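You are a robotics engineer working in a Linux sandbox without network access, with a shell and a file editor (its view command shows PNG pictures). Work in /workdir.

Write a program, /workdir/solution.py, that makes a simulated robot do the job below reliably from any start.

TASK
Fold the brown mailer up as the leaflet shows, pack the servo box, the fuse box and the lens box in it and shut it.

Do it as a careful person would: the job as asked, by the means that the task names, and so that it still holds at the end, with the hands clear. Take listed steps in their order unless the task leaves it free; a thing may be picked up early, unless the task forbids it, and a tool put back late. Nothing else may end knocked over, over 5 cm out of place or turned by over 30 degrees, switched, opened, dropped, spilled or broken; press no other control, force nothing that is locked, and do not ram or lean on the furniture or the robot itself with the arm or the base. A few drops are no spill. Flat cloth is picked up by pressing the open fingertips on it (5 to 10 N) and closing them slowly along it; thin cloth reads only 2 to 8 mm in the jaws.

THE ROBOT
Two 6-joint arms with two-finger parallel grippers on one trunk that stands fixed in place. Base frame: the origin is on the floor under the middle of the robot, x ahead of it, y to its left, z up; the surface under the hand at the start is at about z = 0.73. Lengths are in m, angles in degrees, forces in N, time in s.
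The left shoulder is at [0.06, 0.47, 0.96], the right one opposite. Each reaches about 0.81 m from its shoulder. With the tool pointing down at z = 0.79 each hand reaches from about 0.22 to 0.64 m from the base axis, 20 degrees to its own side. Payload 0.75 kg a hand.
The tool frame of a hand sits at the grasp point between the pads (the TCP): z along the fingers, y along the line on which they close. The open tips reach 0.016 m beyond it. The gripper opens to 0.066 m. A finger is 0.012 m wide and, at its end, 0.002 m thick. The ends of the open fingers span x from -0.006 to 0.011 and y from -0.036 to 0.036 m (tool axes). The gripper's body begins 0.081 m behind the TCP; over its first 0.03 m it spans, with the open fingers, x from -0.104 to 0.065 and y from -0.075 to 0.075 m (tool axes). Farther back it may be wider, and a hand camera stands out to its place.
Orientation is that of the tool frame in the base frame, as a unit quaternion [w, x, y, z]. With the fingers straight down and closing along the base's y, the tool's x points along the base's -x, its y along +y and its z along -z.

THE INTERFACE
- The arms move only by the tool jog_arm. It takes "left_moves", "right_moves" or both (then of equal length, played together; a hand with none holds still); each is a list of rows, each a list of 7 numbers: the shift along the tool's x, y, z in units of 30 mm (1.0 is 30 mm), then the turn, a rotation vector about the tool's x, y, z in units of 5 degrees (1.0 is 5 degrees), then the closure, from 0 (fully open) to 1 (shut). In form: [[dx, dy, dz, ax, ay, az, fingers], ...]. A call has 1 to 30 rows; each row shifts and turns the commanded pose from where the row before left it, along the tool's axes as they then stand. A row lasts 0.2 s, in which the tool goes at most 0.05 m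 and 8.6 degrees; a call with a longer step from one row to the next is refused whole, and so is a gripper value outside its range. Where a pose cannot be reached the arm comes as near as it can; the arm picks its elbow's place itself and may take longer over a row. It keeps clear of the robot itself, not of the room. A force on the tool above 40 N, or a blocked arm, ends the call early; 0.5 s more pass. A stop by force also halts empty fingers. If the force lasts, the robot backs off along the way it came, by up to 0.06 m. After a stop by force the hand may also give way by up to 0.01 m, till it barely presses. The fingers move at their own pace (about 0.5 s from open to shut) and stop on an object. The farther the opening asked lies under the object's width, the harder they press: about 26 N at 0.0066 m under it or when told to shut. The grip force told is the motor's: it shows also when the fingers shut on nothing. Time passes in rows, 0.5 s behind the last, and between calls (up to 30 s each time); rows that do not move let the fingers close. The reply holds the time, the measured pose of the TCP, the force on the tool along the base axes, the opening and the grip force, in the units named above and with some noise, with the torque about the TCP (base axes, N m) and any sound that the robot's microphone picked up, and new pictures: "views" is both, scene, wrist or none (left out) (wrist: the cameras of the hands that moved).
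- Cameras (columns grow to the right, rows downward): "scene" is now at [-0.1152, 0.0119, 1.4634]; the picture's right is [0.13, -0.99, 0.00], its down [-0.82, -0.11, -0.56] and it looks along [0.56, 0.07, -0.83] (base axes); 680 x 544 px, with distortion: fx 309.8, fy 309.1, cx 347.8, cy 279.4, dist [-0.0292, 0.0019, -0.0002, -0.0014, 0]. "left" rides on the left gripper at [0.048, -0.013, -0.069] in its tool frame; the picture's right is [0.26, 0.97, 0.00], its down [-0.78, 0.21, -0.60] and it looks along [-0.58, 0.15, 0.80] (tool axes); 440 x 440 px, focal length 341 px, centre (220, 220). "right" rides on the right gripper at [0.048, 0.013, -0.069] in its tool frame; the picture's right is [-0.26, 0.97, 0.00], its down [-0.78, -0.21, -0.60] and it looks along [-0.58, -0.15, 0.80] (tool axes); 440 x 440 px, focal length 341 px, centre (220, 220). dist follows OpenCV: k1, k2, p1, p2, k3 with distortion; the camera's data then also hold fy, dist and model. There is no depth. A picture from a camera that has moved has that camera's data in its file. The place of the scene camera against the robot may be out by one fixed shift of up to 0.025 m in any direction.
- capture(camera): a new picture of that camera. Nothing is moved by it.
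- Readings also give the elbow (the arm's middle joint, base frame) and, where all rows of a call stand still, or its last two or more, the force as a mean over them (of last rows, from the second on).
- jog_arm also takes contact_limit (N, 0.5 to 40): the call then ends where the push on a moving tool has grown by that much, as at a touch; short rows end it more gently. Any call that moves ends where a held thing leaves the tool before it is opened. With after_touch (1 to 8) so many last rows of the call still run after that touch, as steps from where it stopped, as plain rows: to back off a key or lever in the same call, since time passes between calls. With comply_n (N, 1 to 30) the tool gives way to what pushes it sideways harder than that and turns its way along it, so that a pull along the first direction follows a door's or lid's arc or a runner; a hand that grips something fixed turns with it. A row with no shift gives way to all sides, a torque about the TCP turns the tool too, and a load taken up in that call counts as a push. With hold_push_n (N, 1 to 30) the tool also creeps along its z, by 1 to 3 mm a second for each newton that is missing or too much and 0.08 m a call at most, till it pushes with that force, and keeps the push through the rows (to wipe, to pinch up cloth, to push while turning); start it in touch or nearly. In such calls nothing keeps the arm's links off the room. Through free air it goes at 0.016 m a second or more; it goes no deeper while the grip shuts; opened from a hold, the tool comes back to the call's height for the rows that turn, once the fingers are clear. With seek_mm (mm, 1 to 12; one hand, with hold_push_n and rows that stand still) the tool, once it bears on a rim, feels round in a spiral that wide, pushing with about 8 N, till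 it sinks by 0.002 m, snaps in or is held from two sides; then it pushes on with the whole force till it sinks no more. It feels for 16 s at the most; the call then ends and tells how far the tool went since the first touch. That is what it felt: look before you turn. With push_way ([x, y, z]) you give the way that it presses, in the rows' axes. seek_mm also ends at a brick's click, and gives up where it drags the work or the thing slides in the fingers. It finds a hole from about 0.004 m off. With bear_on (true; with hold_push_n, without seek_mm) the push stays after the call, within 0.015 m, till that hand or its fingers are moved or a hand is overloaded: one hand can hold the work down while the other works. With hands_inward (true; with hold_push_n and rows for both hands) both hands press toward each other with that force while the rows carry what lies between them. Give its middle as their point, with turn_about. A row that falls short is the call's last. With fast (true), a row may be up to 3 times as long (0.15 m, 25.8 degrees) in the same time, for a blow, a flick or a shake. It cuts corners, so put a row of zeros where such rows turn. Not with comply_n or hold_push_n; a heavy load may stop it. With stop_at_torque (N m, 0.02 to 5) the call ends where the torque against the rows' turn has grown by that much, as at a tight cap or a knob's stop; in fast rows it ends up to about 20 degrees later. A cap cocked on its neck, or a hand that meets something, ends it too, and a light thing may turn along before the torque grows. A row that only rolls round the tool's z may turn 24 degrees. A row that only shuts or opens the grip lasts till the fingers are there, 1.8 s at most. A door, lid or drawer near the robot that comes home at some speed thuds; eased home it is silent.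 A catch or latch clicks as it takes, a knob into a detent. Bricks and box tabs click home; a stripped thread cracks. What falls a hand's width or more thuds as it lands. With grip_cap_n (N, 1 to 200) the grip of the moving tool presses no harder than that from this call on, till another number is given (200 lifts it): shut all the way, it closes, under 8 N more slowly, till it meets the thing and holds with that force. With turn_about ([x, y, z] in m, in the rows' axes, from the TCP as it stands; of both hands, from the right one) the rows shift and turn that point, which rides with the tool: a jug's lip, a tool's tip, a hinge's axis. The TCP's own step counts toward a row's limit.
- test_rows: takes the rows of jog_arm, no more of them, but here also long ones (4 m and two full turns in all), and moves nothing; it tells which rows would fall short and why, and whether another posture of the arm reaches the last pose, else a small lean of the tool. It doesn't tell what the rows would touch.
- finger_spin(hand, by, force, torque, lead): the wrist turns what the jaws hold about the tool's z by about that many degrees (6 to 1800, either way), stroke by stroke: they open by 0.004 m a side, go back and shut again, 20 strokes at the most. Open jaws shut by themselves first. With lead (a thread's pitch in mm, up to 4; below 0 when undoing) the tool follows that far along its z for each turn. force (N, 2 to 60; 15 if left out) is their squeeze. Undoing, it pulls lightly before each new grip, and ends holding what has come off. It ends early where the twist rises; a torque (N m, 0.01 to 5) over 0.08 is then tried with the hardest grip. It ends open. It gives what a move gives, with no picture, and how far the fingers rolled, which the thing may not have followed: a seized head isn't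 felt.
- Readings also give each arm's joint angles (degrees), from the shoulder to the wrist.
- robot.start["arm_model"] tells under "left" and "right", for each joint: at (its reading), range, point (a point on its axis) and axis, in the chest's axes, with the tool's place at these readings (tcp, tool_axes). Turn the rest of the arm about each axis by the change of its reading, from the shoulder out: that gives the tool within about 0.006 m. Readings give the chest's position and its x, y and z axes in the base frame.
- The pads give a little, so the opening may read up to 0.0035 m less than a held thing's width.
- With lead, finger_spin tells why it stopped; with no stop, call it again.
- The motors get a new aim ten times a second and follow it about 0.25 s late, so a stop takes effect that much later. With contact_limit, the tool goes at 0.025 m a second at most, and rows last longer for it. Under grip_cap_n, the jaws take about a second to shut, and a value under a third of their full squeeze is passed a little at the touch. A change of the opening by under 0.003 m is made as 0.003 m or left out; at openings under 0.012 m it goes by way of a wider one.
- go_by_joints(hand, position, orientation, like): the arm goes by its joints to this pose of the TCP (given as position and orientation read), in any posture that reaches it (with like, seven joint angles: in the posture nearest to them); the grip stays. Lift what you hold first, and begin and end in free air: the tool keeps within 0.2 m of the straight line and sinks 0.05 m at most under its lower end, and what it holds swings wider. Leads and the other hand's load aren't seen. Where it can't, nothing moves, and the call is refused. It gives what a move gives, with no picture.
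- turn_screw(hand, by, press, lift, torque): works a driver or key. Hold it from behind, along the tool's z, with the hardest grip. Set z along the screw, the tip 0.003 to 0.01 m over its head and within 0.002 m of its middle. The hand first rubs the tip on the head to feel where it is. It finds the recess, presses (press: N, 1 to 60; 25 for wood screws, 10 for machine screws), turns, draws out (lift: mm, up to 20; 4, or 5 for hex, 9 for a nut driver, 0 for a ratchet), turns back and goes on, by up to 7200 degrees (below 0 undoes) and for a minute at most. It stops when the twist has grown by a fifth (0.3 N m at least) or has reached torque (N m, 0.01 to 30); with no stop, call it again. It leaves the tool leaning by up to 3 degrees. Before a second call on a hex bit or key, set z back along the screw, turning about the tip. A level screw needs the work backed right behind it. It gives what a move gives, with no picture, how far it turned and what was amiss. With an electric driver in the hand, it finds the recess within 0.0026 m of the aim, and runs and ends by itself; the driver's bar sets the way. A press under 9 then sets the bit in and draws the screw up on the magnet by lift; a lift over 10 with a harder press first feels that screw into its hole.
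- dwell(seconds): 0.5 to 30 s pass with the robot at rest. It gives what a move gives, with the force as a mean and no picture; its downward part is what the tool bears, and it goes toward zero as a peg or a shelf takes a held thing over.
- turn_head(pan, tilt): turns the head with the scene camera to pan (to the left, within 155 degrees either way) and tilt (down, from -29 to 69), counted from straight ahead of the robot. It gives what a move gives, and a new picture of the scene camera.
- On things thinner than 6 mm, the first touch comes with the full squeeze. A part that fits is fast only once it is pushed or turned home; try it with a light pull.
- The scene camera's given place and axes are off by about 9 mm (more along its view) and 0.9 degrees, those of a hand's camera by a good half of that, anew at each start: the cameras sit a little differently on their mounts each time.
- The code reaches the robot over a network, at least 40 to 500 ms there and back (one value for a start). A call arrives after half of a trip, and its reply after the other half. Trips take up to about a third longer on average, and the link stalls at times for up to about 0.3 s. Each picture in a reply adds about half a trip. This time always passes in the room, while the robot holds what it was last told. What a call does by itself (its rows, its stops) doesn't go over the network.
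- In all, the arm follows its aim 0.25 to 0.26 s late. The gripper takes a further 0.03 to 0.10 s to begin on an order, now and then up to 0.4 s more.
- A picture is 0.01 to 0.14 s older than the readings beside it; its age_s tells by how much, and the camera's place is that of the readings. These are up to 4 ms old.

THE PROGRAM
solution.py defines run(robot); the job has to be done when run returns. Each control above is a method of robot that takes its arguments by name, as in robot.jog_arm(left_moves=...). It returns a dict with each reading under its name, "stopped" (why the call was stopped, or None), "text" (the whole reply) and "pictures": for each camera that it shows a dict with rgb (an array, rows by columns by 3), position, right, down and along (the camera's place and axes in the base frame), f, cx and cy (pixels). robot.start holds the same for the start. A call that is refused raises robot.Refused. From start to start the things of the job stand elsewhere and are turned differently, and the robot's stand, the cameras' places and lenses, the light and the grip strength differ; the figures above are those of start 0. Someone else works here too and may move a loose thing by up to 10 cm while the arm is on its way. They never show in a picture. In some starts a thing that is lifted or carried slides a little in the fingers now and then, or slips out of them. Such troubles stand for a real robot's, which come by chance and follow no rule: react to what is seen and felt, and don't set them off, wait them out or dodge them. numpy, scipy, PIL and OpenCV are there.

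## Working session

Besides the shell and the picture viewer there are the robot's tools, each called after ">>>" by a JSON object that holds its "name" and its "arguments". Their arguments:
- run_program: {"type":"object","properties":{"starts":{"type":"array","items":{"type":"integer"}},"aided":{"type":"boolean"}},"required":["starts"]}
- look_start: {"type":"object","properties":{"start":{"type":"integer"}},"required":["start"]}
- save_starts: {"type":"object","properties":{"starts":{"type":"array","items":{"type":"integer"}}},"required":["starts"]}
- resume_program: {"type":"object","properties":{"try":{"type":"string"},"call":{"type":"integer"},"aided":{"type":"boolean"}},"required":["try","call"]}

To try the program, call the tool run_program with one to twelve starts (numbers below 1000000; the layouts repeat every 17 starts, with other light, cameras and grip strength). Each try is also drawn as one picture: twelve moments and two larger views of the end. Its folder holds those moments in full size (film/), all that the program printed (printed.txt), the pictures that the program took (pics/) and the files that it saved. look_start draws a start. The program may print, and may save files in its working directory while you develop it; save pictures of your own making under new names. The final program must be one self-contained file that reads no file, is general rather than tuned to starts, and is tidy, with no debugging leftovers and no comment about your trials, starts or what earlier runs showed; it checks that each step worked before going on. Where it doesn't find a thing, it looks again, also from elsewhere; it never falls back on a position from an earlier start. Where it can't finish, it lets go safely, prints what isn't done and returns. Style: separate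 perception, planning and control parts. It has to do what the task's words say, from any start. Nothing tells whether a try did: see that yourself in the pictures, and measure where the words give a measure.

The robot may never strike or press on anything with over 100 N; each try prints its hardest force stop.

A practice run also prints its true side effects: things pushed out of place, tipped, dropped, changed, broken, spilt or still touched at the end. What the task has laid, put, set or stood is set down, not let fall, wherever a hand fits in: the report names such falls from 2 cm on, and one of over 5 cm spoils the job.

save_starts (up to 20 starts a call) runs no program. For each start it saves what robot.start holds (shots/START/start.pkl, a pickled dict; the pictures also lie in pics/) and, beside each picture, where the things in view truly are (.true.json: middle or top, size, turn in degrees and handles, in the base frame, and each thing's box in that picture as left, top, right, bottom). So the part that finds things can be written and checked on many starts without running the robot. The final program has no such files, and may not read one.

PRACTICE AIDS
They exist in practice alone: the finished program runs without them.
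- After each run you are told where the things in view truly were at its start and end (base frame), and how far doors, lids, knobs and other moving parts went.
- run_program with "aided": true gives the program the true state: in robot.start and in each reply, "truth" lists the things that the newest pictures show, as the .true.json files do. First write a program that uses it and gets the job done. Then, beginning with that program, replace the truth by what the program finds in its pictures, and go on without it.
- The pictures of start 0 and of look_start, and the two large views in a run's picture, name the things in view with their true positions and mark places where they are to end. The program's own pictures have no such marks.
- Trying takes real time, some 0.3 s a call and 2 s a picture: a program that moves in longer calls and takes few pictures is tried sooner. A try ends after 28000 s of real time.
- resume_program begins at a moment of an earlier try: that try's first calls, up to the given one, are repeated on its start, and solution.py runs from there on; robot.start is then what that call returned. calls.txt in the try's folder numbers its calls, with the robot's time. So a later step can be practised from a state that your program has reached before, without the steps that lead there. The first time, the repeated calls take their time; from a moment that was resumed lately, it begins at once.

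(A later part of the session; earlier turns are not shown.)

```bash
cd /workdir; cat src/c_belief.py
```

```text
# ----------------------------------------------------------------------------
# Perception
# ----------------------------------------------------------------------------

def white_balanced(image):
    """The image with the colour cast of its light, nearly grey parts taken out."""
    pixels = image[::4, ::4].reshape(-1, 3) + 1
    warmth = np.log(pixels[:, 0] / pixels[:, 2])
    grey = pixels[(pixels[:, 1] > 80) & (pixels.max(1) < 245) & (warmth > -0.35) & (warmth < 0.16)]
    return image / np.median(grey / grey[:, 1:2], 0) if len(grey) > 200 else image


class View:
    """A picture with the readings that belong to it."""

    def __init__(self, name, reply):
        picture = reply["pictures"][name]
        self.name, self.rgb = name, np.ascontiguousarray(picture["rgb"])
        self.focal = vec(picture["f"], picture.get("fy", picture["f"]))
        self.centre = vec(picture["cx"], picture["cy"])
        self.dist = picture.get("dist", np.zeros(5))
        self.position = vec(*picture["position"])
        self.axes = Rotation.from_matrix(np.array([picture[k] for k in ("right", "down", "along")]).T).as_matrix()
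        self.joints = {hand: read_joints(reply, hand) for hand in SIDE}
        self.opening = {hand: reply[hand + "_gripper_width"] for hand in SIDE}
        if name in SIDE:
            position, axes = read_pose(reply, name)
            self.position, self.axes = axes.T @ (self.position - position), axes.T @ self.axes
        self.smooth = white_balanced(cv2.GaussianBlur(self.rgb.astype(np.float32), (0, 0), 0.8))

    def imagined(self, joints, opening):
        """The geometry of a view that this hand's camera would have with the arms at other joint angles."""
        view = copy.copy(self)
        view.joints, view.opening = joints, opening
        return view


class Camera:
    """A view's camera at an estimated pose."""

    def __init__(self, view, position, axes):
        self.view, self.position, self.axes = view, position, axes

    def depth(self, points):
        return (points - self.position) @ self.axes[:, 2]

    def project(self, points):
        local = (points - self.position) @ self.axes
        p = local[..., :2] / np.maximum(local[..., 2:], 0.005)
        k1, k2, p1, p2 = self.view.dist[:4]
        if k1:
            p = np.clip(p, -2, 2)
            x, y, r2 = p[..., 0], p[..., 1], (p * p).sum(-1)
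            p = p * (1 + k1 * r2 + k2 * r2 * r2)[..., None] + np.stack(
                [2 * p1 * x * y + p2 * (r2 + 2 * x * x), p1 * (r2 + 2 * y * y) + 2 * p2 * x * y], -1)
        return p * self.view.focal + self.view.centre

    def gradient(self, points, normals):
        """How many pixels along `normals` the points' pictures move for each metre that they move."""
        here = self.project(points)
        return np.stack([((self.project(points + 1e-5 * d) - here) * normals).sum(-1) / 1e-5 for d in (X, Y, Z)], -1)


POSE = slice(0, 3)
FOLD = {name: 3 + k for k, name in enumerate(HINGES)}
ZEROS = {"left": slice(19, 25), "right": slice(25, 31)}
MOUNT = {"left": slice(31, 37), "right": slice(37, 43), "scene": slice(43, 49)}
FOOT = {"left": slice(49, 52), "right": slice(52, 55)}
CALIBRATION, JITTER = slice(19, 55), slice(55, 61)


class Belief:
    """Gaussian estimate of the mailer's pose and folds and of the errors in joint zeros, cameras and arm feet.

    The last six entries hold the pose error of the one picture that is being fitted.
    """

    def __init__(self):
        self.x = np.zeros(JITTER.stop)
        spread = np.full(JITTER.stop, 1e-4)
        spread[POSE] = 0.3, 0.3, 1.0
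        for hand in SIDE:
            spread[ZEROS[hand]] = np.radians([1.2, 0.7, 0.7, 3.5, 2.0, 3.0])
            spread[FOOT[hand]] = 5 * MM, 5 * MM, 2 * MM
            spread[MOUNT[hand]] = [4 * MM] * 3 + [0.007] * 3
        spread[MOUNT["scene"]] = [15 * MM] * 3 + [0.012] * 3
        self.cov = np.diag(spread ** 2)
        self.jitter = np.repeat([0.5 * MM, 0.002], 3)
        self.settled = set()

    def copy(self):
        return copy.deepcopy(self)

    def reset(self, index, value, spread):
        self.x[index] = value
        self.cov[index, :] = 0
        self.cov[:, index] = 0
        self.loosen(index, spread)

    def loosen(self, index, spread):
        extra = np.zeros(len(self.x))
        extra[index] = np.square(spread)
        self.cov += np.diag(extra)

    def spread(self, index):
        return np.sqrt(np.diag(self.cov)[index])

    def expect(self, name, degrees, spread):
        if name not in self.settled:
            self.reset(FOLD[name], np.radians(degrees), np.radians(spread))

    def settle(self, folds):
        """Takes some hinges to be locked at given angles from now on."""
        for name, angle in folds.items():
            self.expect(name, angle, 1)
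        self.settled |= set(folds)

    def leeway(self, name):
        return np.degrees(self.spread(FOLD[name]))

    def knows(self, name):
        return self.leeway(name) < 3.5

    def doubt(self, name, spread):
        if name not in self.settled:
            self.loosen(FOLD[name], np.radians(spread))

    def unsettle(self, slip, creep):
        """Allows for the mailer having slipped (m) and for its raised folds having crept (degrees)."""
        self.loosen(POSE, (slip, slip, slip / 0.12))
        for name in HINGES:
            if any(self.fold(hinge) > 4 for hinge in lineage(name)):
                self.doubt(name, creep)

    def adopt(self, other):
        self.x, self.cov = other.x.copy(), other.cov.copy()

    def end_calibration(self):
        """Holds the robot's errors fixed from now on; what is left of them is put down to the single pictures."""
        self.reset(CALIBRATION, self.x[CALIBRATION], 1e-5)
        self.jitter = 1.6 * self.jitter

    @property
    def origin(self):
        return vec(self.x[0], self.x[1], TABLE)

    @property
    def axes(self):
        return turn(Z, self.x[2])

    def fold(self, name):
        return np.degrees(self.x[FOLD[name]])

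    def frames(self, folds=None):
        angles = {name: self.x[k] for name, k in FOLD.items()}
        angles.update({name: np.radians(angle) for name, angle in (folds or {}).items()})
        return panel_frames(self.origin, self.axes, angles)

    def point(self, u, v, z, panel="floor", folds=None):
        """Where a point of a panel is, given in flat coordinates (mm); `folds` overrides angles."""
        rotation, shift = self.frames(folds)[panel]
        return rotation @ vec(u, v, z) * MM + shift

    def middle(self, panel):
        return self.point(*PANELS[panel].outline.mean(0) / MM, panel)

    def arm(self, hand, joints):
        tool, axes, pivots, directions = chain(hand, joints + self.x[ZEROS[hand]])
        return tool + self.x[FOOT[hand]], axes, pivots + self.x[FOOT[hand]], directions

    def camera(self, view):
        mount, jitter = self.x[MOUNT[view.name]], self.x[JITTER]
        position, axes = view.position + mount[:3], from_rotvec(mount[3:]) @ view.axes
        if view.name in SIDE:
            tool, tool_axes = self.arm(view.name, view.joints[view.name])[:2]
            position, axes = tool + tool_axes @ position, tool_axes @ axes
        return Camera(view, position + jitter[:3], from_rotvec(jitter[3:]) @ axes)

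    def jacobian(self, view, panels, points, gradients):
        """Change of measurements with the state, given their gradients in the places of panel points."""
        rows = np.zeros((len(points), len(self.x)))

        def swing(pivot, axis):
            return (np.cross(axis, points - pivot) * gradients).sum(1)

        rows[:, :2], rows[:, 2] = gradients[:, :2], swing(self.origin, Z)
        frames = self.frames()
        for name, column in FOLD.items():
            moved = np.isin(panels, [p for p in PANELS if name in lineage(p)])
            rotation, shift = frames[name]
            rows[:, column] = moved * swing(rotation @ PANELS[name].hinge + shift, rotation @ PANELS[name].axis)
        eye, carrier = self.camera(view).position, np.eye(3)
        if view.name in SIDE:
            _, carrier, pivots, directions = self.arm(view.name, view.joints[view.name])
            rows[:, ZEROS[view.name]] = -np.stack([swing(*joint) for joint in zip(pivots, directions)], 1)
            rows[:, FOOT[view.name]] = -gradients
        for columns, axes in ((MOUNT[view.name], carrier), (JITTER, np.eye(3))):
            rows[:, columns] = -np.hstack([gradients @ axes, np.cross(points - eye, gradients) @ axes])
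        return rows


def card_mask(view):
    """The pixels that have the colour of brown card."""
    red, green, blue = np.moveaxis(np.log(view.smooth + 4), 2, 0)
    warmth = red - blue
    return (warmth > 0.22) & (warmth < 0.95) & (red - green > 0.15 * warmth) & (red - green < 0.62 * warmth)


def robot_mask(belief, view, spread=20):
    """The pixels that the robot may cover, with all that is black within `spread` pixels of its arms."""
    camera, mask = belief.camera(view), np.zeros(view.rgb.shape[:2], np.uint8)

    def cover(solid):
        between = np.vstack([(solid[:, None] * t + solid * (1 - t)).reshape(-1, 3) for t in (0.2, 0.5, 1)])
        between = between[camera.depth(between) > 0.015]
        if len(between):
            cv2.fillConvexPoly(mask, cv2.convexHull(camera.project(between).astype(np.int32)), 1)

    for hand in SIDE:
        tool, axes, pivots, _ = belief.arm(hand, view.joints[hand])
        for part in both_fingers(FINGER, view.opening[hand]) + ([] if hand == view.name else HAND_BODY):
            cover(tool + part @ axes.T)
        if hand != view.name:
            cover(np.vstack([pivots[k] + box_corners([-30] * 3, [30] * 3) for k in (2, 3)]))
    if spread:
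        dark = (view.smooth.max(2) < 75) & ~card_mask(view) & (grown(mask, spread) > 0)
        mask |= cv2.morphologyEx(dark.astype(np.uint8), cv2.MORPH_OPEN, np.ones((7, 7), np.uint8))
    for y in np.arange(-0.6, 0.6, 0.1):
        cover(np.array([(x, y + dy, PLATE_TOP) for x in (0, PLATE_FRONT) for dy in (0, 0.1)]))
    return grown(mask, 4)


def grown(mask, pixels):
    return cv2.dilate(mask, np.ones((2 * pixels + 1,) * 2, np.uint8))


class TableMap:
    """A grid over the table, seen from above; rows run along x and columns along y."""

    def __init__(self, cell, corner=(0.05, -0.5), size=(0.75, 1.2)):
        self.cell = cell
        rows, columns = np.mgrid[0:int(size[0] / cell), 0:int(size[1] / cell)]
        self.places = vec(*corner) + cell * np.stack([rows, columns], -1)
        self.xs, self.ys = self.places[:, 0, 0], self.places[0, :, 1]

    def points(self, height):
        return np.dstack([self.places, np.full(self.places.shape[:2], TABLE + height)])

    def sample(self, camera, image, height):
        points = self.points(height)
        pixels = np.where(camera.depth(points)[..., None] > 0.03, camera.project(points), -9)
        return cv2.remap(image.astype(np.float32), pixels.astype(np.float32), None, cv2.INTER_LINEAR)


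def match_mailer(belief, view, yaws):
    """Where on the table the mailer's shape, folded as believed, best covers the card in a view: x, y and yaw."""
    grid, half, camera = TableMap(4 * MM), 90, belief.camera(view)
    evidence = np.where(robot_mask(belief, view) | (view.smooth.max(2) < 45), 0, np.where(card_mask(view), 1, -1))
    evidence = np.pad(grid.sample(camera, evidence, 0), half)
    trial, best = belief.copy(), (-np.inf,)
    for trial.x[2] in yaws:
        shape = np.zeros((2 * half + 1,) * 2, np.uint8)
        for name, (rotation, shift) in trial.frames().items():
            rays = PANELS[name].outline @ rotation.T + shift - camera.position
            cast = camera.position + rays * (TABLE - camera.position[2]) / np.minimum(rays[:, 2:], -0.01)
            cv2.fillPoly(shape, [np.round((cast - trial.origin)[:, 1::-1] / grid.cell + half).astype(np.int32)], 1)
        scores = cv2.matchTemplate(evidence, 2 * shape.astype(np.float32) - grown(shape, 6), cv2.TM_CCORR)
        cell = np.unravel_index(np.argmax(scores), scores.shape)
        best = max(best, (scores[cell], *grid.places[cell], trial.x[2]))
    return vec(*best[1:])


Edges = namedtuple("Edges", "panels points pixels normals outline")


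def visible_edges(belief, view):
    """The edge pieces that a view should show. On the mailer's outline, the normals point away from the card."""
    camera, frames = belief.camera(view), belief.frames()
    points = np.array([flat @ frames[name][0].T + frames[name][1] for name, flat in zip(EDGE_PANELS, EDGE_POINTS)])
    pixels, depth = camera.project(points), camera.depth(points[:, 2])
    tangents = pixels[:, -1] - pixels[:, 0]
    keep = ((depth > 0.04) & (np.linalg.norm(tangents, axis=1) > 2.5)
            & np.all((pixels[:, 2] > -30) & (pixels[:, 2] < vec(*view.rgb.shape[1::-1]) + 30), 1))
    panels, points, pixels, depth, tangents = (a[keep] for a in (EDGE_PANELS, points, pixels, depth, tangents))
    middle, pixel_size = points[:, 2], depth[:, None] / view.focal[0]
    across = unit(np.cross(points[:, -1] - points[:, 0], middle - camera.position))
    probes = [middle + side * reach * across for reach in (0.3 * MM, 3 * pixel_size) for side in (-1, 1)]
    ranges, faces = cast_rays(frames, camera.position, np.vstack(probes))
    ranges, faces = ranges.reshape(4, -1), faces.reshape(4, -1, 3)
    empty = np.isinf(ranges)
    unhidden = np.abs(np.minimum(*ranges[:2]) - 1) * depth < 2.5 * MM
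    outline = (empty[0] != empty[1]) & np.all(empty[:2] == empty[2:], 0)
    crease = ~empty.any(0) & (np.linalg.norm(faces[0] - faces[1], axis=1) > 0.5) & (pixel_size[:, 0] < 1.1 * MM)
    away = camera.project(middle + np.where(empty[0], -1, 1)[:, None] * MM * across) - pixels[:, 2]
    normals = unit(tangents[:, ::-1] * (-1, 1))
    normals *= np.sign((away * normals).sum(1))[:, None]
    keep = unhidden & (outline | crease)
    return Edges(*(a[keep] for a in (panels, points, pixels, normals, outline)))


def find_steps(view, mask, edges, reach, count=4):
    """For each edge piece, the offsets of the clearest steps along its normal and their odds of being that edge."""
    offsets = np.arange(-reach - 2.0, reach + 2.1, 0.5)
    line = edges.pixels[:, :, None] + offsets[:, None] * edges.normals[:, None, None]
    where = [line[..., 1], line[..., 0]]
    hidden = map_coordinates(mask, where, order=0, cval=1).any(1)
    red, blue = (map_coordinates(view.smooth[..., k], where, order=1).mean(1) for k in (0, 2))
    signal = np.where(hidden, np.nan, np.where(edges.outline[:, None], red - blue, red))
    fall = np.nan_to_num(signal[:, :-6] - signal[:, 6:])
    fall = np.where(edges.outline[:, None], fall, np.abs(fall))
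    before, at, after = fall[:, :-2], fall[:, 1:-1], fall[:, 2:]
    contrast = at / (np.maximum(red[:, 1:-7], red[:, 7:-1]) + 20)
    odds = np.where(edges.outline[:, None], 600 * (contrast - 0.09), 300 * (contrast - 0.05))
    odds = np.clip(odds, 0, np.where(edges.outline, 100, 25)[:, None])
    odds *= (at > before) & (at >= after) & (before > 0) & (after > 0)
    fine = offsets[4:-4] + 0.25 * (before - after) / np.minimum(before - 2 * at + after, -1e-6)
    best = np.argsort(-odds / (1 + (offsets[4:-4] / reach) ** 2), 1)[:, :count]
    return np.take_along_axis(fine, best, 1), np.take_along_axis(odds, best, 1)


def best_pairing(mean, cov, rows, steps, odds, noise, width=24):
    """Pairs edge pieces with steps by a beam search over Kalman updates: the best mean, covariance and score."""
    means, covs, scores = mean[None], cov[None], np.zeros(1)
    for k in np.argsort(np.einsum("ij,jk,ik->i", rows, cov, rows) / (odds.max(1) + 1e-9)):
        gains = covs @ rows[k]
        variances = (gains @ rows[k] + noise[k] ** 2)[:, None]
        errors = steps[k] - (means @ rows[k])[:, None]
        rewards = np.log(odds[k] + 1e-9) - 0.5 * (np.log(2 * np.pi * variances) + errors ** 2 / variances)
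        skip = np.where(rewards.max(1) > 1, -2.0, 0.0)
        options = scores[:, None] + np.column_stack([rewards, skip])
        parents, picks = np.unravel_index(np.argsort(-options, None)[:width], options.shape)
        alive = options[parents, picks] > options.max() - 25
        parents, picks = parents[alive], picks[alive]
        weighted = gains[parents] / variances[parents] * (picks < len(odds[k]))[:, None]
        means = means[parents] + weighted * errors[parents, np.minimum(picks, len(odds[k]) - 1), None]
        covs = covs[parents] - weighted[:, :, None] * gains[parents, None]
        scores = options[parents, picks]
    return means[0], covs[0], scores[0]


def edge_model(belief, view, edges):
    """How the edges' places (in pixels along their normals) change with the state, and how true the model is."""
    gradients = belief.camera(view).gradient(edges.points[:, 2], edges.normals)
    error = np.where(edges.outline, 0.3, 0.6) * MM * np.linalg.norm(gradients, axis=1)
    return belief.jacobian(view, edges.panels, edges.points[:, 2], gradients), error


def uncovered(mask, edges):
    return ~map_coordinates(mask, edges.pixels.T[::-1], order=0, cval=1).any(0)


Fit = namedtuple("Fit", "belief score merit found missed")


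def fit_edges(prior, view, mask, begin):
    """Fits the mailer's edges in a view, setting out from the state `begin`.

    Also gives a score for the edges found, a merit that counts those not found against it, the share of the outline
    that was found, and the panels whose outline was not.
    """
    fit = prior.copy()
    fit.x = begin.copy()
    for slack, limit in ((1.5, 60), (1.0, 40), (0.6, 8), (0.5, 4)):
        edges = visible_edges(fit, view)
        if len(edges.panels) < 4:
            return Fit(prior, 0, 0, 0, set())
        rows, error = edge_model(fit, view, edges)
        reach = np.clip(3 * np.sqrt(np.einsum("ij,jk,ik->i", rows, prior.cov, rows).max()), 4, limit)
        steps, odds = find_steps(view, mask, edges, np.ceil(reach))
        noise = np.hypot(slack, error)
        change, fit.cov, score = best_pairing(prior.x - fit.x, prior.cov, rows, steps, odds, noise)
        fit.x = fit.x + change
    found = np.any((np.abs(steps - (rows @ change)[:, None]) < 2.5 * noise[:, None]) & (odds > 0), 1)
    merit = score - np.where(edges.outline, 1.5, 0.4) @ (uncovered(mask, edges) & ~found)
    expected = edges.outline & uncovered(mask, edges)
    found, panels = found[expected], edges.panels[expected]
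    missed = {name for name in PANELS if (panels == name).sum() >= 4 and found[panels == name].mean() < 0.35}
    return Fit(fit, score, merit, found.mean() if len(found) else 1, missed)


def fit_mailer(belief, view):
    """The best fit of the mailer in a view; folds that are little known are tried from several angles."""
    prior, mask = belief.copy(), robot_mask(belief, view)
    prior.reset(JITTER, 0, prior.jitter)
    best = fit_edges(prior, view, mask, prior.x)
    for name, index in FOLD.items():
        base, count = best.belief.x, int(prior.leeway(name) / 7.4)
        for angle in prior.x[index] + np.radians(15) * np.arange(-count, count + 1):
            if count and abs(angle - base[index]) > np.radians(7) and np.radians(-8) < angle < np.radians(135):
                begin = base.copy()
                begin[index] = angle
                best = max(best, fit_edges(prior, view, mask, begin), key=lambda fit: fit.merit)
    best.belief.reset(JITTER, 0, 1e-4)
    return best


def search_mailer(belief, view):
    """The best fit of the mailer in a view when it may lie anywhere on the table."""
    moved = belief.copy()
    moved.reset(POSE, match_mailer(belief, view, np.radians(np.arange(-180, 180, 4))), (0.02, 0.02, 0.1))
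    moved.cov[POSE, POSE] += np.diag(np.square([*2 * belief.spread(MOUNT[view.name])[:2], 0]))
    return fit_mailer(moved, view)


def trusted(fit):
    return fit.score > 10 and fit.found >= (0.5 if fit.score > 25 else 0.75)


Outcome = namedtuple("Outcome", "score belief seen missed")


def fit_in_turn(belief, views, score):
    """Fits several views one after another; `seen` names the cameras whose views fitted."""
    seen, missed = set(), set()
    for view in views:
        fit = fit_mailer(belief, view)
        missed |= fit.missed
        if trusted(fit):
            belief, score, seen = fit.belief, score + max(fit.merit, 0), seen | {view.name}
    return Outcome(score, belief, seen, missed)


def updated(belief, views, former):
    """The best outcome of fitting some views of one moment; the first is the scene camera's.

    The views are tried from the belief as it is, as it would be after a knock, and with the `former` angles of folds
    that were just worked on. Where that leaves something unexplained, they are also tried with the mailer anywhere
    on the table and with the missed panels folded otherwise.
    """
    def best_with(prior, odds):
        outcomes.extend(fit_in_turn(prior, order, odds) for order in [views, views[::-1]][:len(views)])
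        return max(outcomes, key=lambda outcome: outcome.score)

    outcomes, knocked = [], belief.copy()
    knocked.unsettle(8 * MM, 5)
    best_with(belief, 0)
    best = best_with(knocked, -8)
    if former:
        unchanged = knocked.copy()
        for name, angle in former.items():
            unchanged.expect(name, angle, 7)
        best = best_with(unchanged, -12)
    if "scene" not in best.seen:
        fit = search_mailer(knocked, views[0])
        if trusted(fit):
            knocked.reset(POSE, fit.belief.x[POSE], (8 * MM, 8 * MM, 0.07))
            best = best_with(knocked, -12)
    if best.missed:
        knocked.x = best.belief.x.copy()
        for name in {hinge for panel in best.missed for hinge in lineage(panel)}:
            knocked.doubt(name, 30 if name in best.missed and (name in former or not belief.knows(name)) else 7)
        best = best_with(knocked, -14)
    return best


FINGER_EDGES = MM * np.array([np.linspace(a, b, 9)[2:-2] for a, b in (  # the outline of a fingertip as its camera sees it
    ((11.2, 11.25, 0), (9.07, 1.5, 15.5)), ((9.07, 0, 15.5), (-1, 0, 15.5)), ((-1, 0, 15.5), (-6.88, 1.73, 0)))])


def fit_fingers(belief, view):
    """The belief with a hand camera's mount fitted to where the black fingertips appear in its view."""
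    fit, mount, offsets = belief.copy(), MOUNT[view.name], np.arange(-24, 24.1, 0.5)
    for noise in (4, 2.5, 2.5):
        tool, axes = fit.arm(view.name, view.joints[view.name])[:2]
        points, camera = tool + np.vstack(both_fingers(FINGER_EDGES, view.opening[view.name])) @ axes.T, fit.camera(view)
        pixels = camera.project(points)
        normals = unit((pixels[:, -1] - pixels[:, 0])[:, ::-1] * (-1, 1))
        inside = np.repeat(pixels[0::3, 0] + pixels[2::3, -1], 3, 0) / 2
        normals *= np.sign(((pixels[:, 2] - inside) * normals).sum(1))[:, None]
        line = pixels[:, :, None] + offsets[:, None] * normals[:, None, None]
        light = map_coordinates(view.smooth[..., 1], [line[..., 1], line[..., 0]], order=1).mean(1)
        rise = (light[:, 6:] - light[:, :-6]) * (light[:, :-6] < 70)
        peak = np.maximum(rise - 0.6 * rise.max(1, keepdims=True), 1e-9)
        gradients, rows = camera.gradient(points[:, 2], normals), np.zeros((6, len(fit.x)))
        rows[:, mount] = -np.hstack([gradients @ axes, np.cross(points[:, 2] - camera.position, gradients) @ axes])
        steps, odds = (peak @ offsets[3:-3] / peak.sum(1))[:, None], 300 * (rise.max(1, keepdims=True) > 25)
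        change, fit.cov, _ = best_pairing(belief.x - fit.x, belief.cov, rows, steps, odds, np.full(6, noise))
        fit.x = fit.x + change
    return fit


def spreads_after(belief, view):
    """The spreads that the belief would have after a view."""
    edges, cov = visible_edges(belief, view), belief.cov.copy()
    cov[JITTER, JITTER] = np.diag(belief.jitter ** 2)
    rows, error = edge_model(belief, view, edges)
    noise = np.hypot(0.5, error) * np.where(edges.outline, 1.5, 3)
    rows = (rows / noise[:, None])[uncovered(robot_mask(belief, view, 0), edges)]
    return np.sqrt(np.diag(cov - cov @ rows.T @ np.linalg.solve(rows @ cov @ rows.T + np.eye(len(rows)), rows @ cov)))
```

```bash
cd /workdir; cat src/d_table.py src/f_plan.py
```

```text
Bay = namedtuple("Bay", "right left far clearings")
Box = namedtuple("Box", "name place yaw")
BOX_SIZE = {"servo": vec(58, 36, 18) * MM, "fuse": vec(50, 34, 18) * MM, "lens": vec(44, 36, 18) * MM}
BOX_HEIGHT = 18 * MM


def survey_bay(belief, view):
    """The working place: from the table's right edge to the yellow line, and up to the leaflet's foot."""
    grid, camera = TableMap(3 * MM), belief.camera(view)
    seen = grid.sample(camera, 1 - robot_mask(belief, view), 0) > 0.99
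    red, green, blue = np.moveaxis(np.log(grid.sample(camera, view.smooth, 0) + 4), 2, 0)
    plain = seen & ~(grid.sample(camera, card_mask(view), 0) > 0)
    near = (grid.xs < 0.56)[:, None]
    yellow = (plain & near & (green - blue > 0.5) & (red - green < 0.25)).sum(0) * (grid.ys > belief.x[1])
    steps = np.abs(np.roll(green, 2, 1) - np.roll(green, -2, 1)) * (plain & np.roll(plain, 3, 1) & np.roll(plain, -3, 1))
    edge = (np.minimum(steps, 0.3) * near).sum(0) * (grid.ys < belief.x[1] - 0.15) * (grid.ys > -0.48)
    if yellow.max() < 15 or edge.max() < 2:
        return None
    right, left = grid.ys[edge.argmax()], grid.ys[yellow > 0.7 * yellow.max()].min() + 5 * MM
    middle = (grid.ys > right + 0.08) & (grid.ys < left - 0.12)
    rise = (np.roll(green, -3, 0) - green > 0.08) & plain & np.roll(plain, -3, 0)
    foot = np.flatnonzero((rise[:, middle].mean(1) > 0.4) & (grid.xs > 0.5))
    return Bay(right, left, grid.xs[foot[0]], []) if len(foot) else None


def key_colour(name, colours):
    """Where the colour that marks a box is: the servo's blue, the fuse label's red, the lens box's black."""
    red, green, blue = np.moveaxis(np.log(colours + 4), -1, 0)
    if name == "servo":
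        return (blue - red > 0.55) & (blue > np.log(60))
    if name == "fuse":
        return (red - green > 0.14) & (red - green > 0.72 * (red - blue))
    grey = (np.abs(red - blue) < 0.25) & (colours[..., 1] > 0)
    return grey & (green < np.percentile(green[grey], 85) - np.log(2)) if grey.any() else grey


def spot_boxes(belief, view, name, bay):
    """Places in and just beside the bay where a patch of the box's colour is."""
    grid, camera = TableMap(2 * MM, (0.15, bay.right - 0.01), (bay.far - 0.15, bay.left - bay.right + 0.11)), belief.camera(view)
    height = 0.8 * BOX_HEIGHT
    colours = grid.sample(camera, view.smooth, height)
    patches = key_colour(name, colours) & (grid.sample(camera, 1 - robot_mask(belief, view, 0), height) > 0.99)
    patches = cv2.morphologyEx(patches.astype(np.uint8), cv2.MORPH_CLOSE, np.ones((5, 5), np.uint8))
    _, _, stats, centres = cv2.connectedComponentsWithStats(patches)
    smallest, largest = (12, 350) if name == "fuse" else (70, 1100)
    return [grid.places[0, 0] + grid.cell * centre[::-1] for (_, _, width, length, area), centre in zip(stats, centres)
            if smallest < area < largest and 4 < min(width, length) and max(width, length) < 48]


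def fit_box(belief, view, name, near, base=0.0, reach=28):
    """The box whose top best matches a hand's view within `reach` mm of a place, or None; it stands at height `base`."""
    length, width = np.round(BOX_SIZE[name][:2] / MM).astype(int)
    half, camera = reach + 42, belief.camera(view)
    grid = TableMap(MM, near[:2] - half * MM, [(2 * half + 1.5) * MM] * 2)
    colours = grid.sample(camera, view.smooth, base + BOX_HEIGHT)
    ranges = cast_rays(belief.frames(), camera.position, grid.points(base + BOX_HEIGHT).reshape(-1, 3))[0]
    hidden = grown((ranges < 1).reshape(colours.shape[:2]).astype(np.uint8), 2)
    if hidden[np.linalg.norm(grid.places - near[:2], axis=2) < 25 * MM].mean() > 0.08:
        return None
    seen = grid.sample(camera, 1 - robot_mask(belief, view, 0), base + BOX_HEIGHT) > 0.99 + hidden
    key = key_colour(name, colours)
    white = ~key_colour("lens", colours) & (np.ptp(np.log(colours + 4), axis=2) < 0.2)
    layers = np.dstack([np.log(colours[..., ::2] + 8), seen, white if name == "fuse" else key]).astype(np.float32)
    inner = np.zeros((length + 1, width + 1), np.float32)
    inner[2:-2, 2:-2], inner[4:-4, 4:-4] = 1, 0
    ends, flanks = np.zeros_like(inner), np.zeros_like(inner)
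    ends[[0, -1], 2:-2], flanks[2:-2, [0, -1]] = 1, 1
    best = (0,)
    for yaw in np.arange(0, 180, 1.5):
        turned = cv2.warpAffine(layers, cv2.getRotationMatrix2D((half, half), -yaw, 1), seen.shape)
        score = 0
        for axis, sides in ((0, ends), (1, flanks)):
            step = np.abs(np.roll(turned, 1, axis) - np.roll(turned, -1, axis))[..., :2].max(2)
            strength = np.where(turned[..., 2] > 0.99, step / (step + 0.06), 0.3).astype(np.float32)
            score += cv2.matchTemplate(strength, sides / sides.sum(), cv2.TM_CCORR) / 3
        score += cv2.matchTemplate(turned[..., 3].copy(), inner / inner.sum(), cv2.TM_CCORR) / 3
        cell = np.unravel_index(score.argmax(), score.shape)
        best = max(best, (score[cell], yaw, cell[0] + length / 2 - half, cell[1] + width / 2 - half))
    score, yaw, along, across = best
    box = Box(name, vec(*near[:2], TABLE + base) + rot(Z, yaw) @ vec(along, across, 0) * MM, yaw)
    top = np.all(np.abs((grid.places - box.place[:2]) @ rot(Z, yaw)[:2, :2]) < BOX_SIZE[name][:2] / 2 - 2 * MM, 2)
    marked = key[top].mean()
    labelled = 0.05 < marked < 0.5 if name == "fuse" else 0.4 < marked < 0.95
    return box if score > 0.74 and labelled and seen[top].mean() > 0.8 else None

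# ----------------------------------------------------------------------------
# Planning
# ----------------------------------------------------------------------------

def attitude(hand, lean, pitch=0, spin=0):
    """Tool axes in the mailer's frame, from fingers down and closing along v.

    The hand leans toward its own side and pitches toward the lid; a spin of 90 degrees
    turns its camera toward its own side.
    """
    s = SIDE[hand]
    return rot(Y, pitch) @ rot(X, -s * lean) @ rot(Z, -s * spin) @ DOWN


def home(hand):
    """Where a hand waits, out of the scene camera's way."""
    return Pose(vec(0.27, SIDE[hand] * 0.40, 0.96), DOWN, 0.0)


def above(pose, back=0.06):
    return shifted(pose, -back * pose.axes[:, 2] + Z * 0.02)


def swung(pose, pivot, axis, degrees):
    rotation = rot(axis, degrees)
    return Pose(pivot + rotation @ (pose.position - pivot), rotation @ pose.axes, pose.grip)


def off_table(pose, height=4 * MM):
    return shifted(pose, Z * max(0, TABLE + height - finger_cloud(pose)[:, 2].min()))


def between_keys(keys, at):
    """A row between those of a table of key values; `at` counts rows."""
    return [np.interp(at, range(len(keys)), column) for column in np.transpose(keys)]


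def finger_cloud(pose, finger=0):
    plus, minus = both_fingers(FINGER_POINTS, FULL_OPENING * (1 - pose.grip))
    return pose.position + {1: plus, -1: minus, 0: np.vstack([plus, minus])}[finger] @ pose.axes.T


def body_cloud(pose):
    return pose.position + BODY_POINTS @ pose.axes.T


def distance_map(outline):
    """Distance (m) from an outline on a millimetre grid, with the grid's corner."""
    corner = outline[:, :2].min(0) - 40 * MM
    cells = (outline[:, 1::-1] - corner[::-1]) / MM
    outside = np.ones(tuple(np.ceil(cells.max(0)[::-1]).astype(int) + 41), np.uint8)
    cv2.fillPoly(outside, [np.round(cells).astype(np.int32)], 0)
    return cv2.distanceTransform(outside, cv2.DIST_L2, 5) * MM, corner


PANEL_DISTANCE = {name: distance_map(panel.outline) for name, panel in PANELS.items()}


def beside_panel(name, flat):
    """How far points in flat coordinates lie beside a panel's outline (40 mm at most)."""
    distance, corner = PANEL_DISTANCE[name]
    cells = np.clip(np.round((flat[:, :2] - corner) / MM).astype(int), 0, np.array(distance.shape) - 1)
    return distance[cells[:, 0], cells[:, 1]]


def panel_gap(frames, name, points):
    flat = (points - frames[name][1]) @ frames[name][0]
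    return np.hypot(beside_panel(name, flat), flat[:, 2] - CARD / 2).min() - CARD / 2


JOINT_RANGE = np.radians([(-170, 170), (-100, 68), (22, 160), (-165, 165), (8, 122), (-170, 170)])
CLEARANCE = 14 * MM
LEAFLET_SLOPE = 0.2


def reachable_joints(hand, pose):
    q = upright_joints(hand, pose.position, pose.axes)
    return q if q is not None and np.all((q > JOINT_RANGE[:, 0]) & (q < JOINT_RANGE[:, 1])) else None


def arm_cloud(hand, joints, grip):
    """Points on the fingers, the hand and the forearm."""
    position, axes, pivots, directions = chain(hand, joints)
    pose = Pose(position, axes, grip)
    ring = 35 * MM * np.array([directions[2], -directions[2], *(s * np.cross(*directions[2:4]) for s in (1, -1))])
    forearm = (np.linspace(pivots[2], pivots[3], 16)[:, None] + ring).reshape(-1, 3)
    return np.vstack([finger_cloud(pose)[::4], body_cloud(pose), forearm])


def box_cloud(box):
    length, width, height = BOX_SIZE[box.name] / MM
    corners = box_corners((-length / 2, -width / 2, 0), (length / 2, width / 2, height))
    return box.place + surface_points(corners, 5 * MM) @ rot(Z, box.yaw).T


def room_gap(bay, points):
    """How far points stay from the robot's plate, the leaflets and the things in the next bay.

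    The bay's clearings are places where a box was seen, so that nothing else stands there.
    """
    x, y, height = (points - Z * TABLE).T

    def corner(beside, over):
        return np.hypot(np.maximum(beside, 0), np.maximum(over, 0)).min()

    to_leaflet, to_line = bay.far + LEAFLET_SLOPE * height - x, bay.left - y
    for place in bay.clearings:
        to_line[np.hypot(x - place[0], y - place[1]) < 0.08] = 0.1
    return min(corner(x - PLATE_FRONT, height + TABLE - PLATE_TOP) - 8 * MM, to_leaflet.min(),
               corner(to_leaflet - 0.06, to_line + 0.01),
               corner(to_line + 0.035, height - 0.075), corner(to_line + 0.13, height - 0.11))


def panel_outlines(frames):
    return {name: PANELS[name].outline @ rotation.T + shift for name, (rotation, shift) in frames.items()}


class Obstacles:
    """What a hand keeps clear of: the mailer, the bay's bounds, and `others`, points on boxes and the other arm.

    `load` holds points on what the hand carries, in the tool's frame.
    """

    def __init__(self, hand, frames, bay, others, load=()):
        self.hand, self.frames, self.bay = hand, frames, bay
        self.raised = [name for name, outline in panel_outlines(frames).items() if outline[:, 2].max() > TABLE + 6 * MM]
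        self.others, self.load = cKDTree(np.reshape(others, (-1, 3))), np.reshape(load, (-1, 3))

    def gap(self, joints, grip, table=True):
        position, axes = chain(self.hand, joints)[:2]
        points = np.vstack([arm_cloud(self.hand, joints, grip), position + self.load @ axes.T])
        return min(points[:, 2].min() - TABLE - CARD if table else np.inf, room_gap(self.bay, points),
                   self.others.query(points[::2], distance_upper_bound=0.06)[0].min(),
                   *(panel_gap(self.frames, name, points) for name in self.raised))

    def room_at(self, pose, table=True):
        """The gap at a pose; below zero where the arm cannot reach it."""
        joints = reachable_joints(self.hand, pose)
        return -1.0 if joints is None else self.gap(joints, pose.grip, table)


def joint_line(start, end, step=np.radians(6)):
    return np.linspace(start, end, 2 + int(np.abs(end - start).max() / step))[1:]


def waypoints(belief, hand):
    """Places beside, before and over the mailer through which a hand may travel."""
    places = ((-10, 230, 190), (-60, 230, 120), (-50, 130, 130), (-40, 40, 130), (-60, 330, 200), (100, 260, 200),
              (130, 260, 90))
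    return [belief.point(u, SIDE[hand] * v, z) for u, v, z in places] + [home(hand).position]


def plan_route(obstacles, start, goal, places):
    """Poses that lead from one pose to another through free air, by way of some of the given places."""
    hand = obstacles.hand
    ends = [upright_joints(hand, pose.position, pose.axes) for pose in (start, goal)]
    if ends[0] is None or ends[1] is None:
        raise NoWay(f"the {hand} arm cannot reach {np.round(goal.position, 3)}")
    stops = [shifted(pose, Z * lift) for pose in (start, goal) for lift in (0.025, 0.06, 0.12)]
    stops += [shifted(pose, -0.04 * pose.axes[:, 2]) for pose in (start, goal)]
    stops += [Pose(place, axes, goal.grip) for place in places for axes in (start.axes, goal.axes, DOWN)]
    nodes = ends + [q for q in (reachable_joints(hand, stop) for stop in stops) if q is not None]
    grip = min(start.grip, goal.grip)
    gaps = [min(obstacles.gap(q, grip), 1.5 * CLEARANCE) for q in nodes]
    places = [chain(hand, q)[0] for q in nodes]

    def cost(a, b):
        return 0.05 + np.linalg.norm(places[a] - places[b]) + 0.08 * np.abs(nodes[a] - nodes[b]).max()

    def free(a, b):
        line = joint_line(nodes[a], nodes[b], np.radians(2))
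        slack = 0.5 * MM * np.arange(len(line)) - MM
        needed = np.minimum(CLEARANCE, np.minimum(gaps[a] + slack, gaps[b] + slack[::-1]))
        return all(obstacles.gap(q, grip) >= need for q, need in zip(line[:-1], needed))

    queue, done = [(0.0, 0.0, [0])], {k for k in range(2, len(nodes)) if gaps[k] < CLEARANCE}
    while queue:
        _, spent, route = heapq.heappop(queue)
        last = route[-1]
        if last in done or (len(route) > 1 and not free(route[-2], last)):
            continue
        if last == 1:
            return [Pose(*chain(hand, q)[:2], goal.grip)
                    for a, b in zip(route, route[1:]) for q in joint_line(nodes[a], nodes[b])]
        done.add(last)
        for k in set(range(len(nodes))) - done:
            heapq.heappush(queue, (spent + cost(last, k) + cost(k, 1), spent + cost(last, k), route + [k]))
    raise NoWay(f"no free way for the {hand} hand")


CALIBRATION_VIEWS = (  # lean, pitch, spin, the point looked at (u, v), distance
    (15, 20, 0, (120, 30), 0.3), (35, 0, -20, (130, 60), 0.2), (5, 0, 40, (40, 70), 0.26),
    (0, 0, 90, (60, 40), 0.3), (5, -15, 150, (30, 100), 0.24), (0, -20, 100, (140, 90), 0.18))
WORKING_VIEWS = (
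    (25, 0, -90, (60, 60), 0.22), (50, 0, 0, (40, 90), 0.18), (45, 0, 90, (40, 130), 0.17),
    (5, -24, 180, (20, 70), 0.17))


def line_of_sight(hand):
    """Where a hand's camera looks, in the tool's frame."""
    return vec(-0.58, 0.15 * SIDE[hand], 0.80)


def camera_pose(hand, target, distance, axes):
    """The pose from which a hand's camera looks straight at a target."""
    return Pose(target - axes @ (vec(48, -13 * SIDE[hand], -69) * MM + distance * line_of_sight(hand)), axes, 0.0)


def vantage_near(obstacles, target, distance, lean, pitch, spin, room=0.04):
    """A free pose for looking at a target, with an attitude as near as may be to the given one, or None."""
    changes = sorted(itertools.product(range(-20, 50, 10), range(-30, 31, 10)), key=lambda change: np.hypot(*change))
    poses = (camera_pose(obstacles.hand, target, distance, attitude(obstacles.hand, lean + a, pitch + b, spin))
             for a, b in changes)
    return next((pose for pose in poses if obstacles.room_at(pose) > room), None)


def best_vantages(belief, obstacles, view, hinges, earlier):
    """Free poses for the camera of `view`, first those that would tell most about some hinges and the mailer's place.

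    They see the hinges from other sides than the `earlier` views did.
    """
    hand = view.name
    target = np.mean([belief.middle(name) for name in hinges], 0)
    sights = [unit(target - belief.camera(other).position) for other in earlier]
    weights = np.zeros(len(belief.x))
    weights[POSE], weights[[FOLD[name] for name in hinges]] = (10, 10, 1), 1
    rated = []
    for *angles, distance in itertools.product((0, 25, 50), (-25, 0, 25), (-90, 0, 90, 170), (0.17, 0.26)):
        pose = camera_pose(hand, target, distance, belief.axes @ attitude(hand, *angles))
        if all(sight @ pose.axes @ line_of_sight(hand) < 0.85 for sight in sights) and obstacles.room_at(pose) > 0.03:
            joints = reachable_joints(hand, pose) - belief.x[ZEROS[hand]]
            imagined = view.imagined({**view.joints, hand: joints}, {**view.opening, hand: FULL_OPENING})
            effort = 1 + 0.08 * np.abs(joints - view.joints[hand]).max()
            rated.append((effort * spreads_after(belief, imagined) @ weights, pose))
    return [pose for _, pose in sorted(rated, key=lambda item: item[0])]
```

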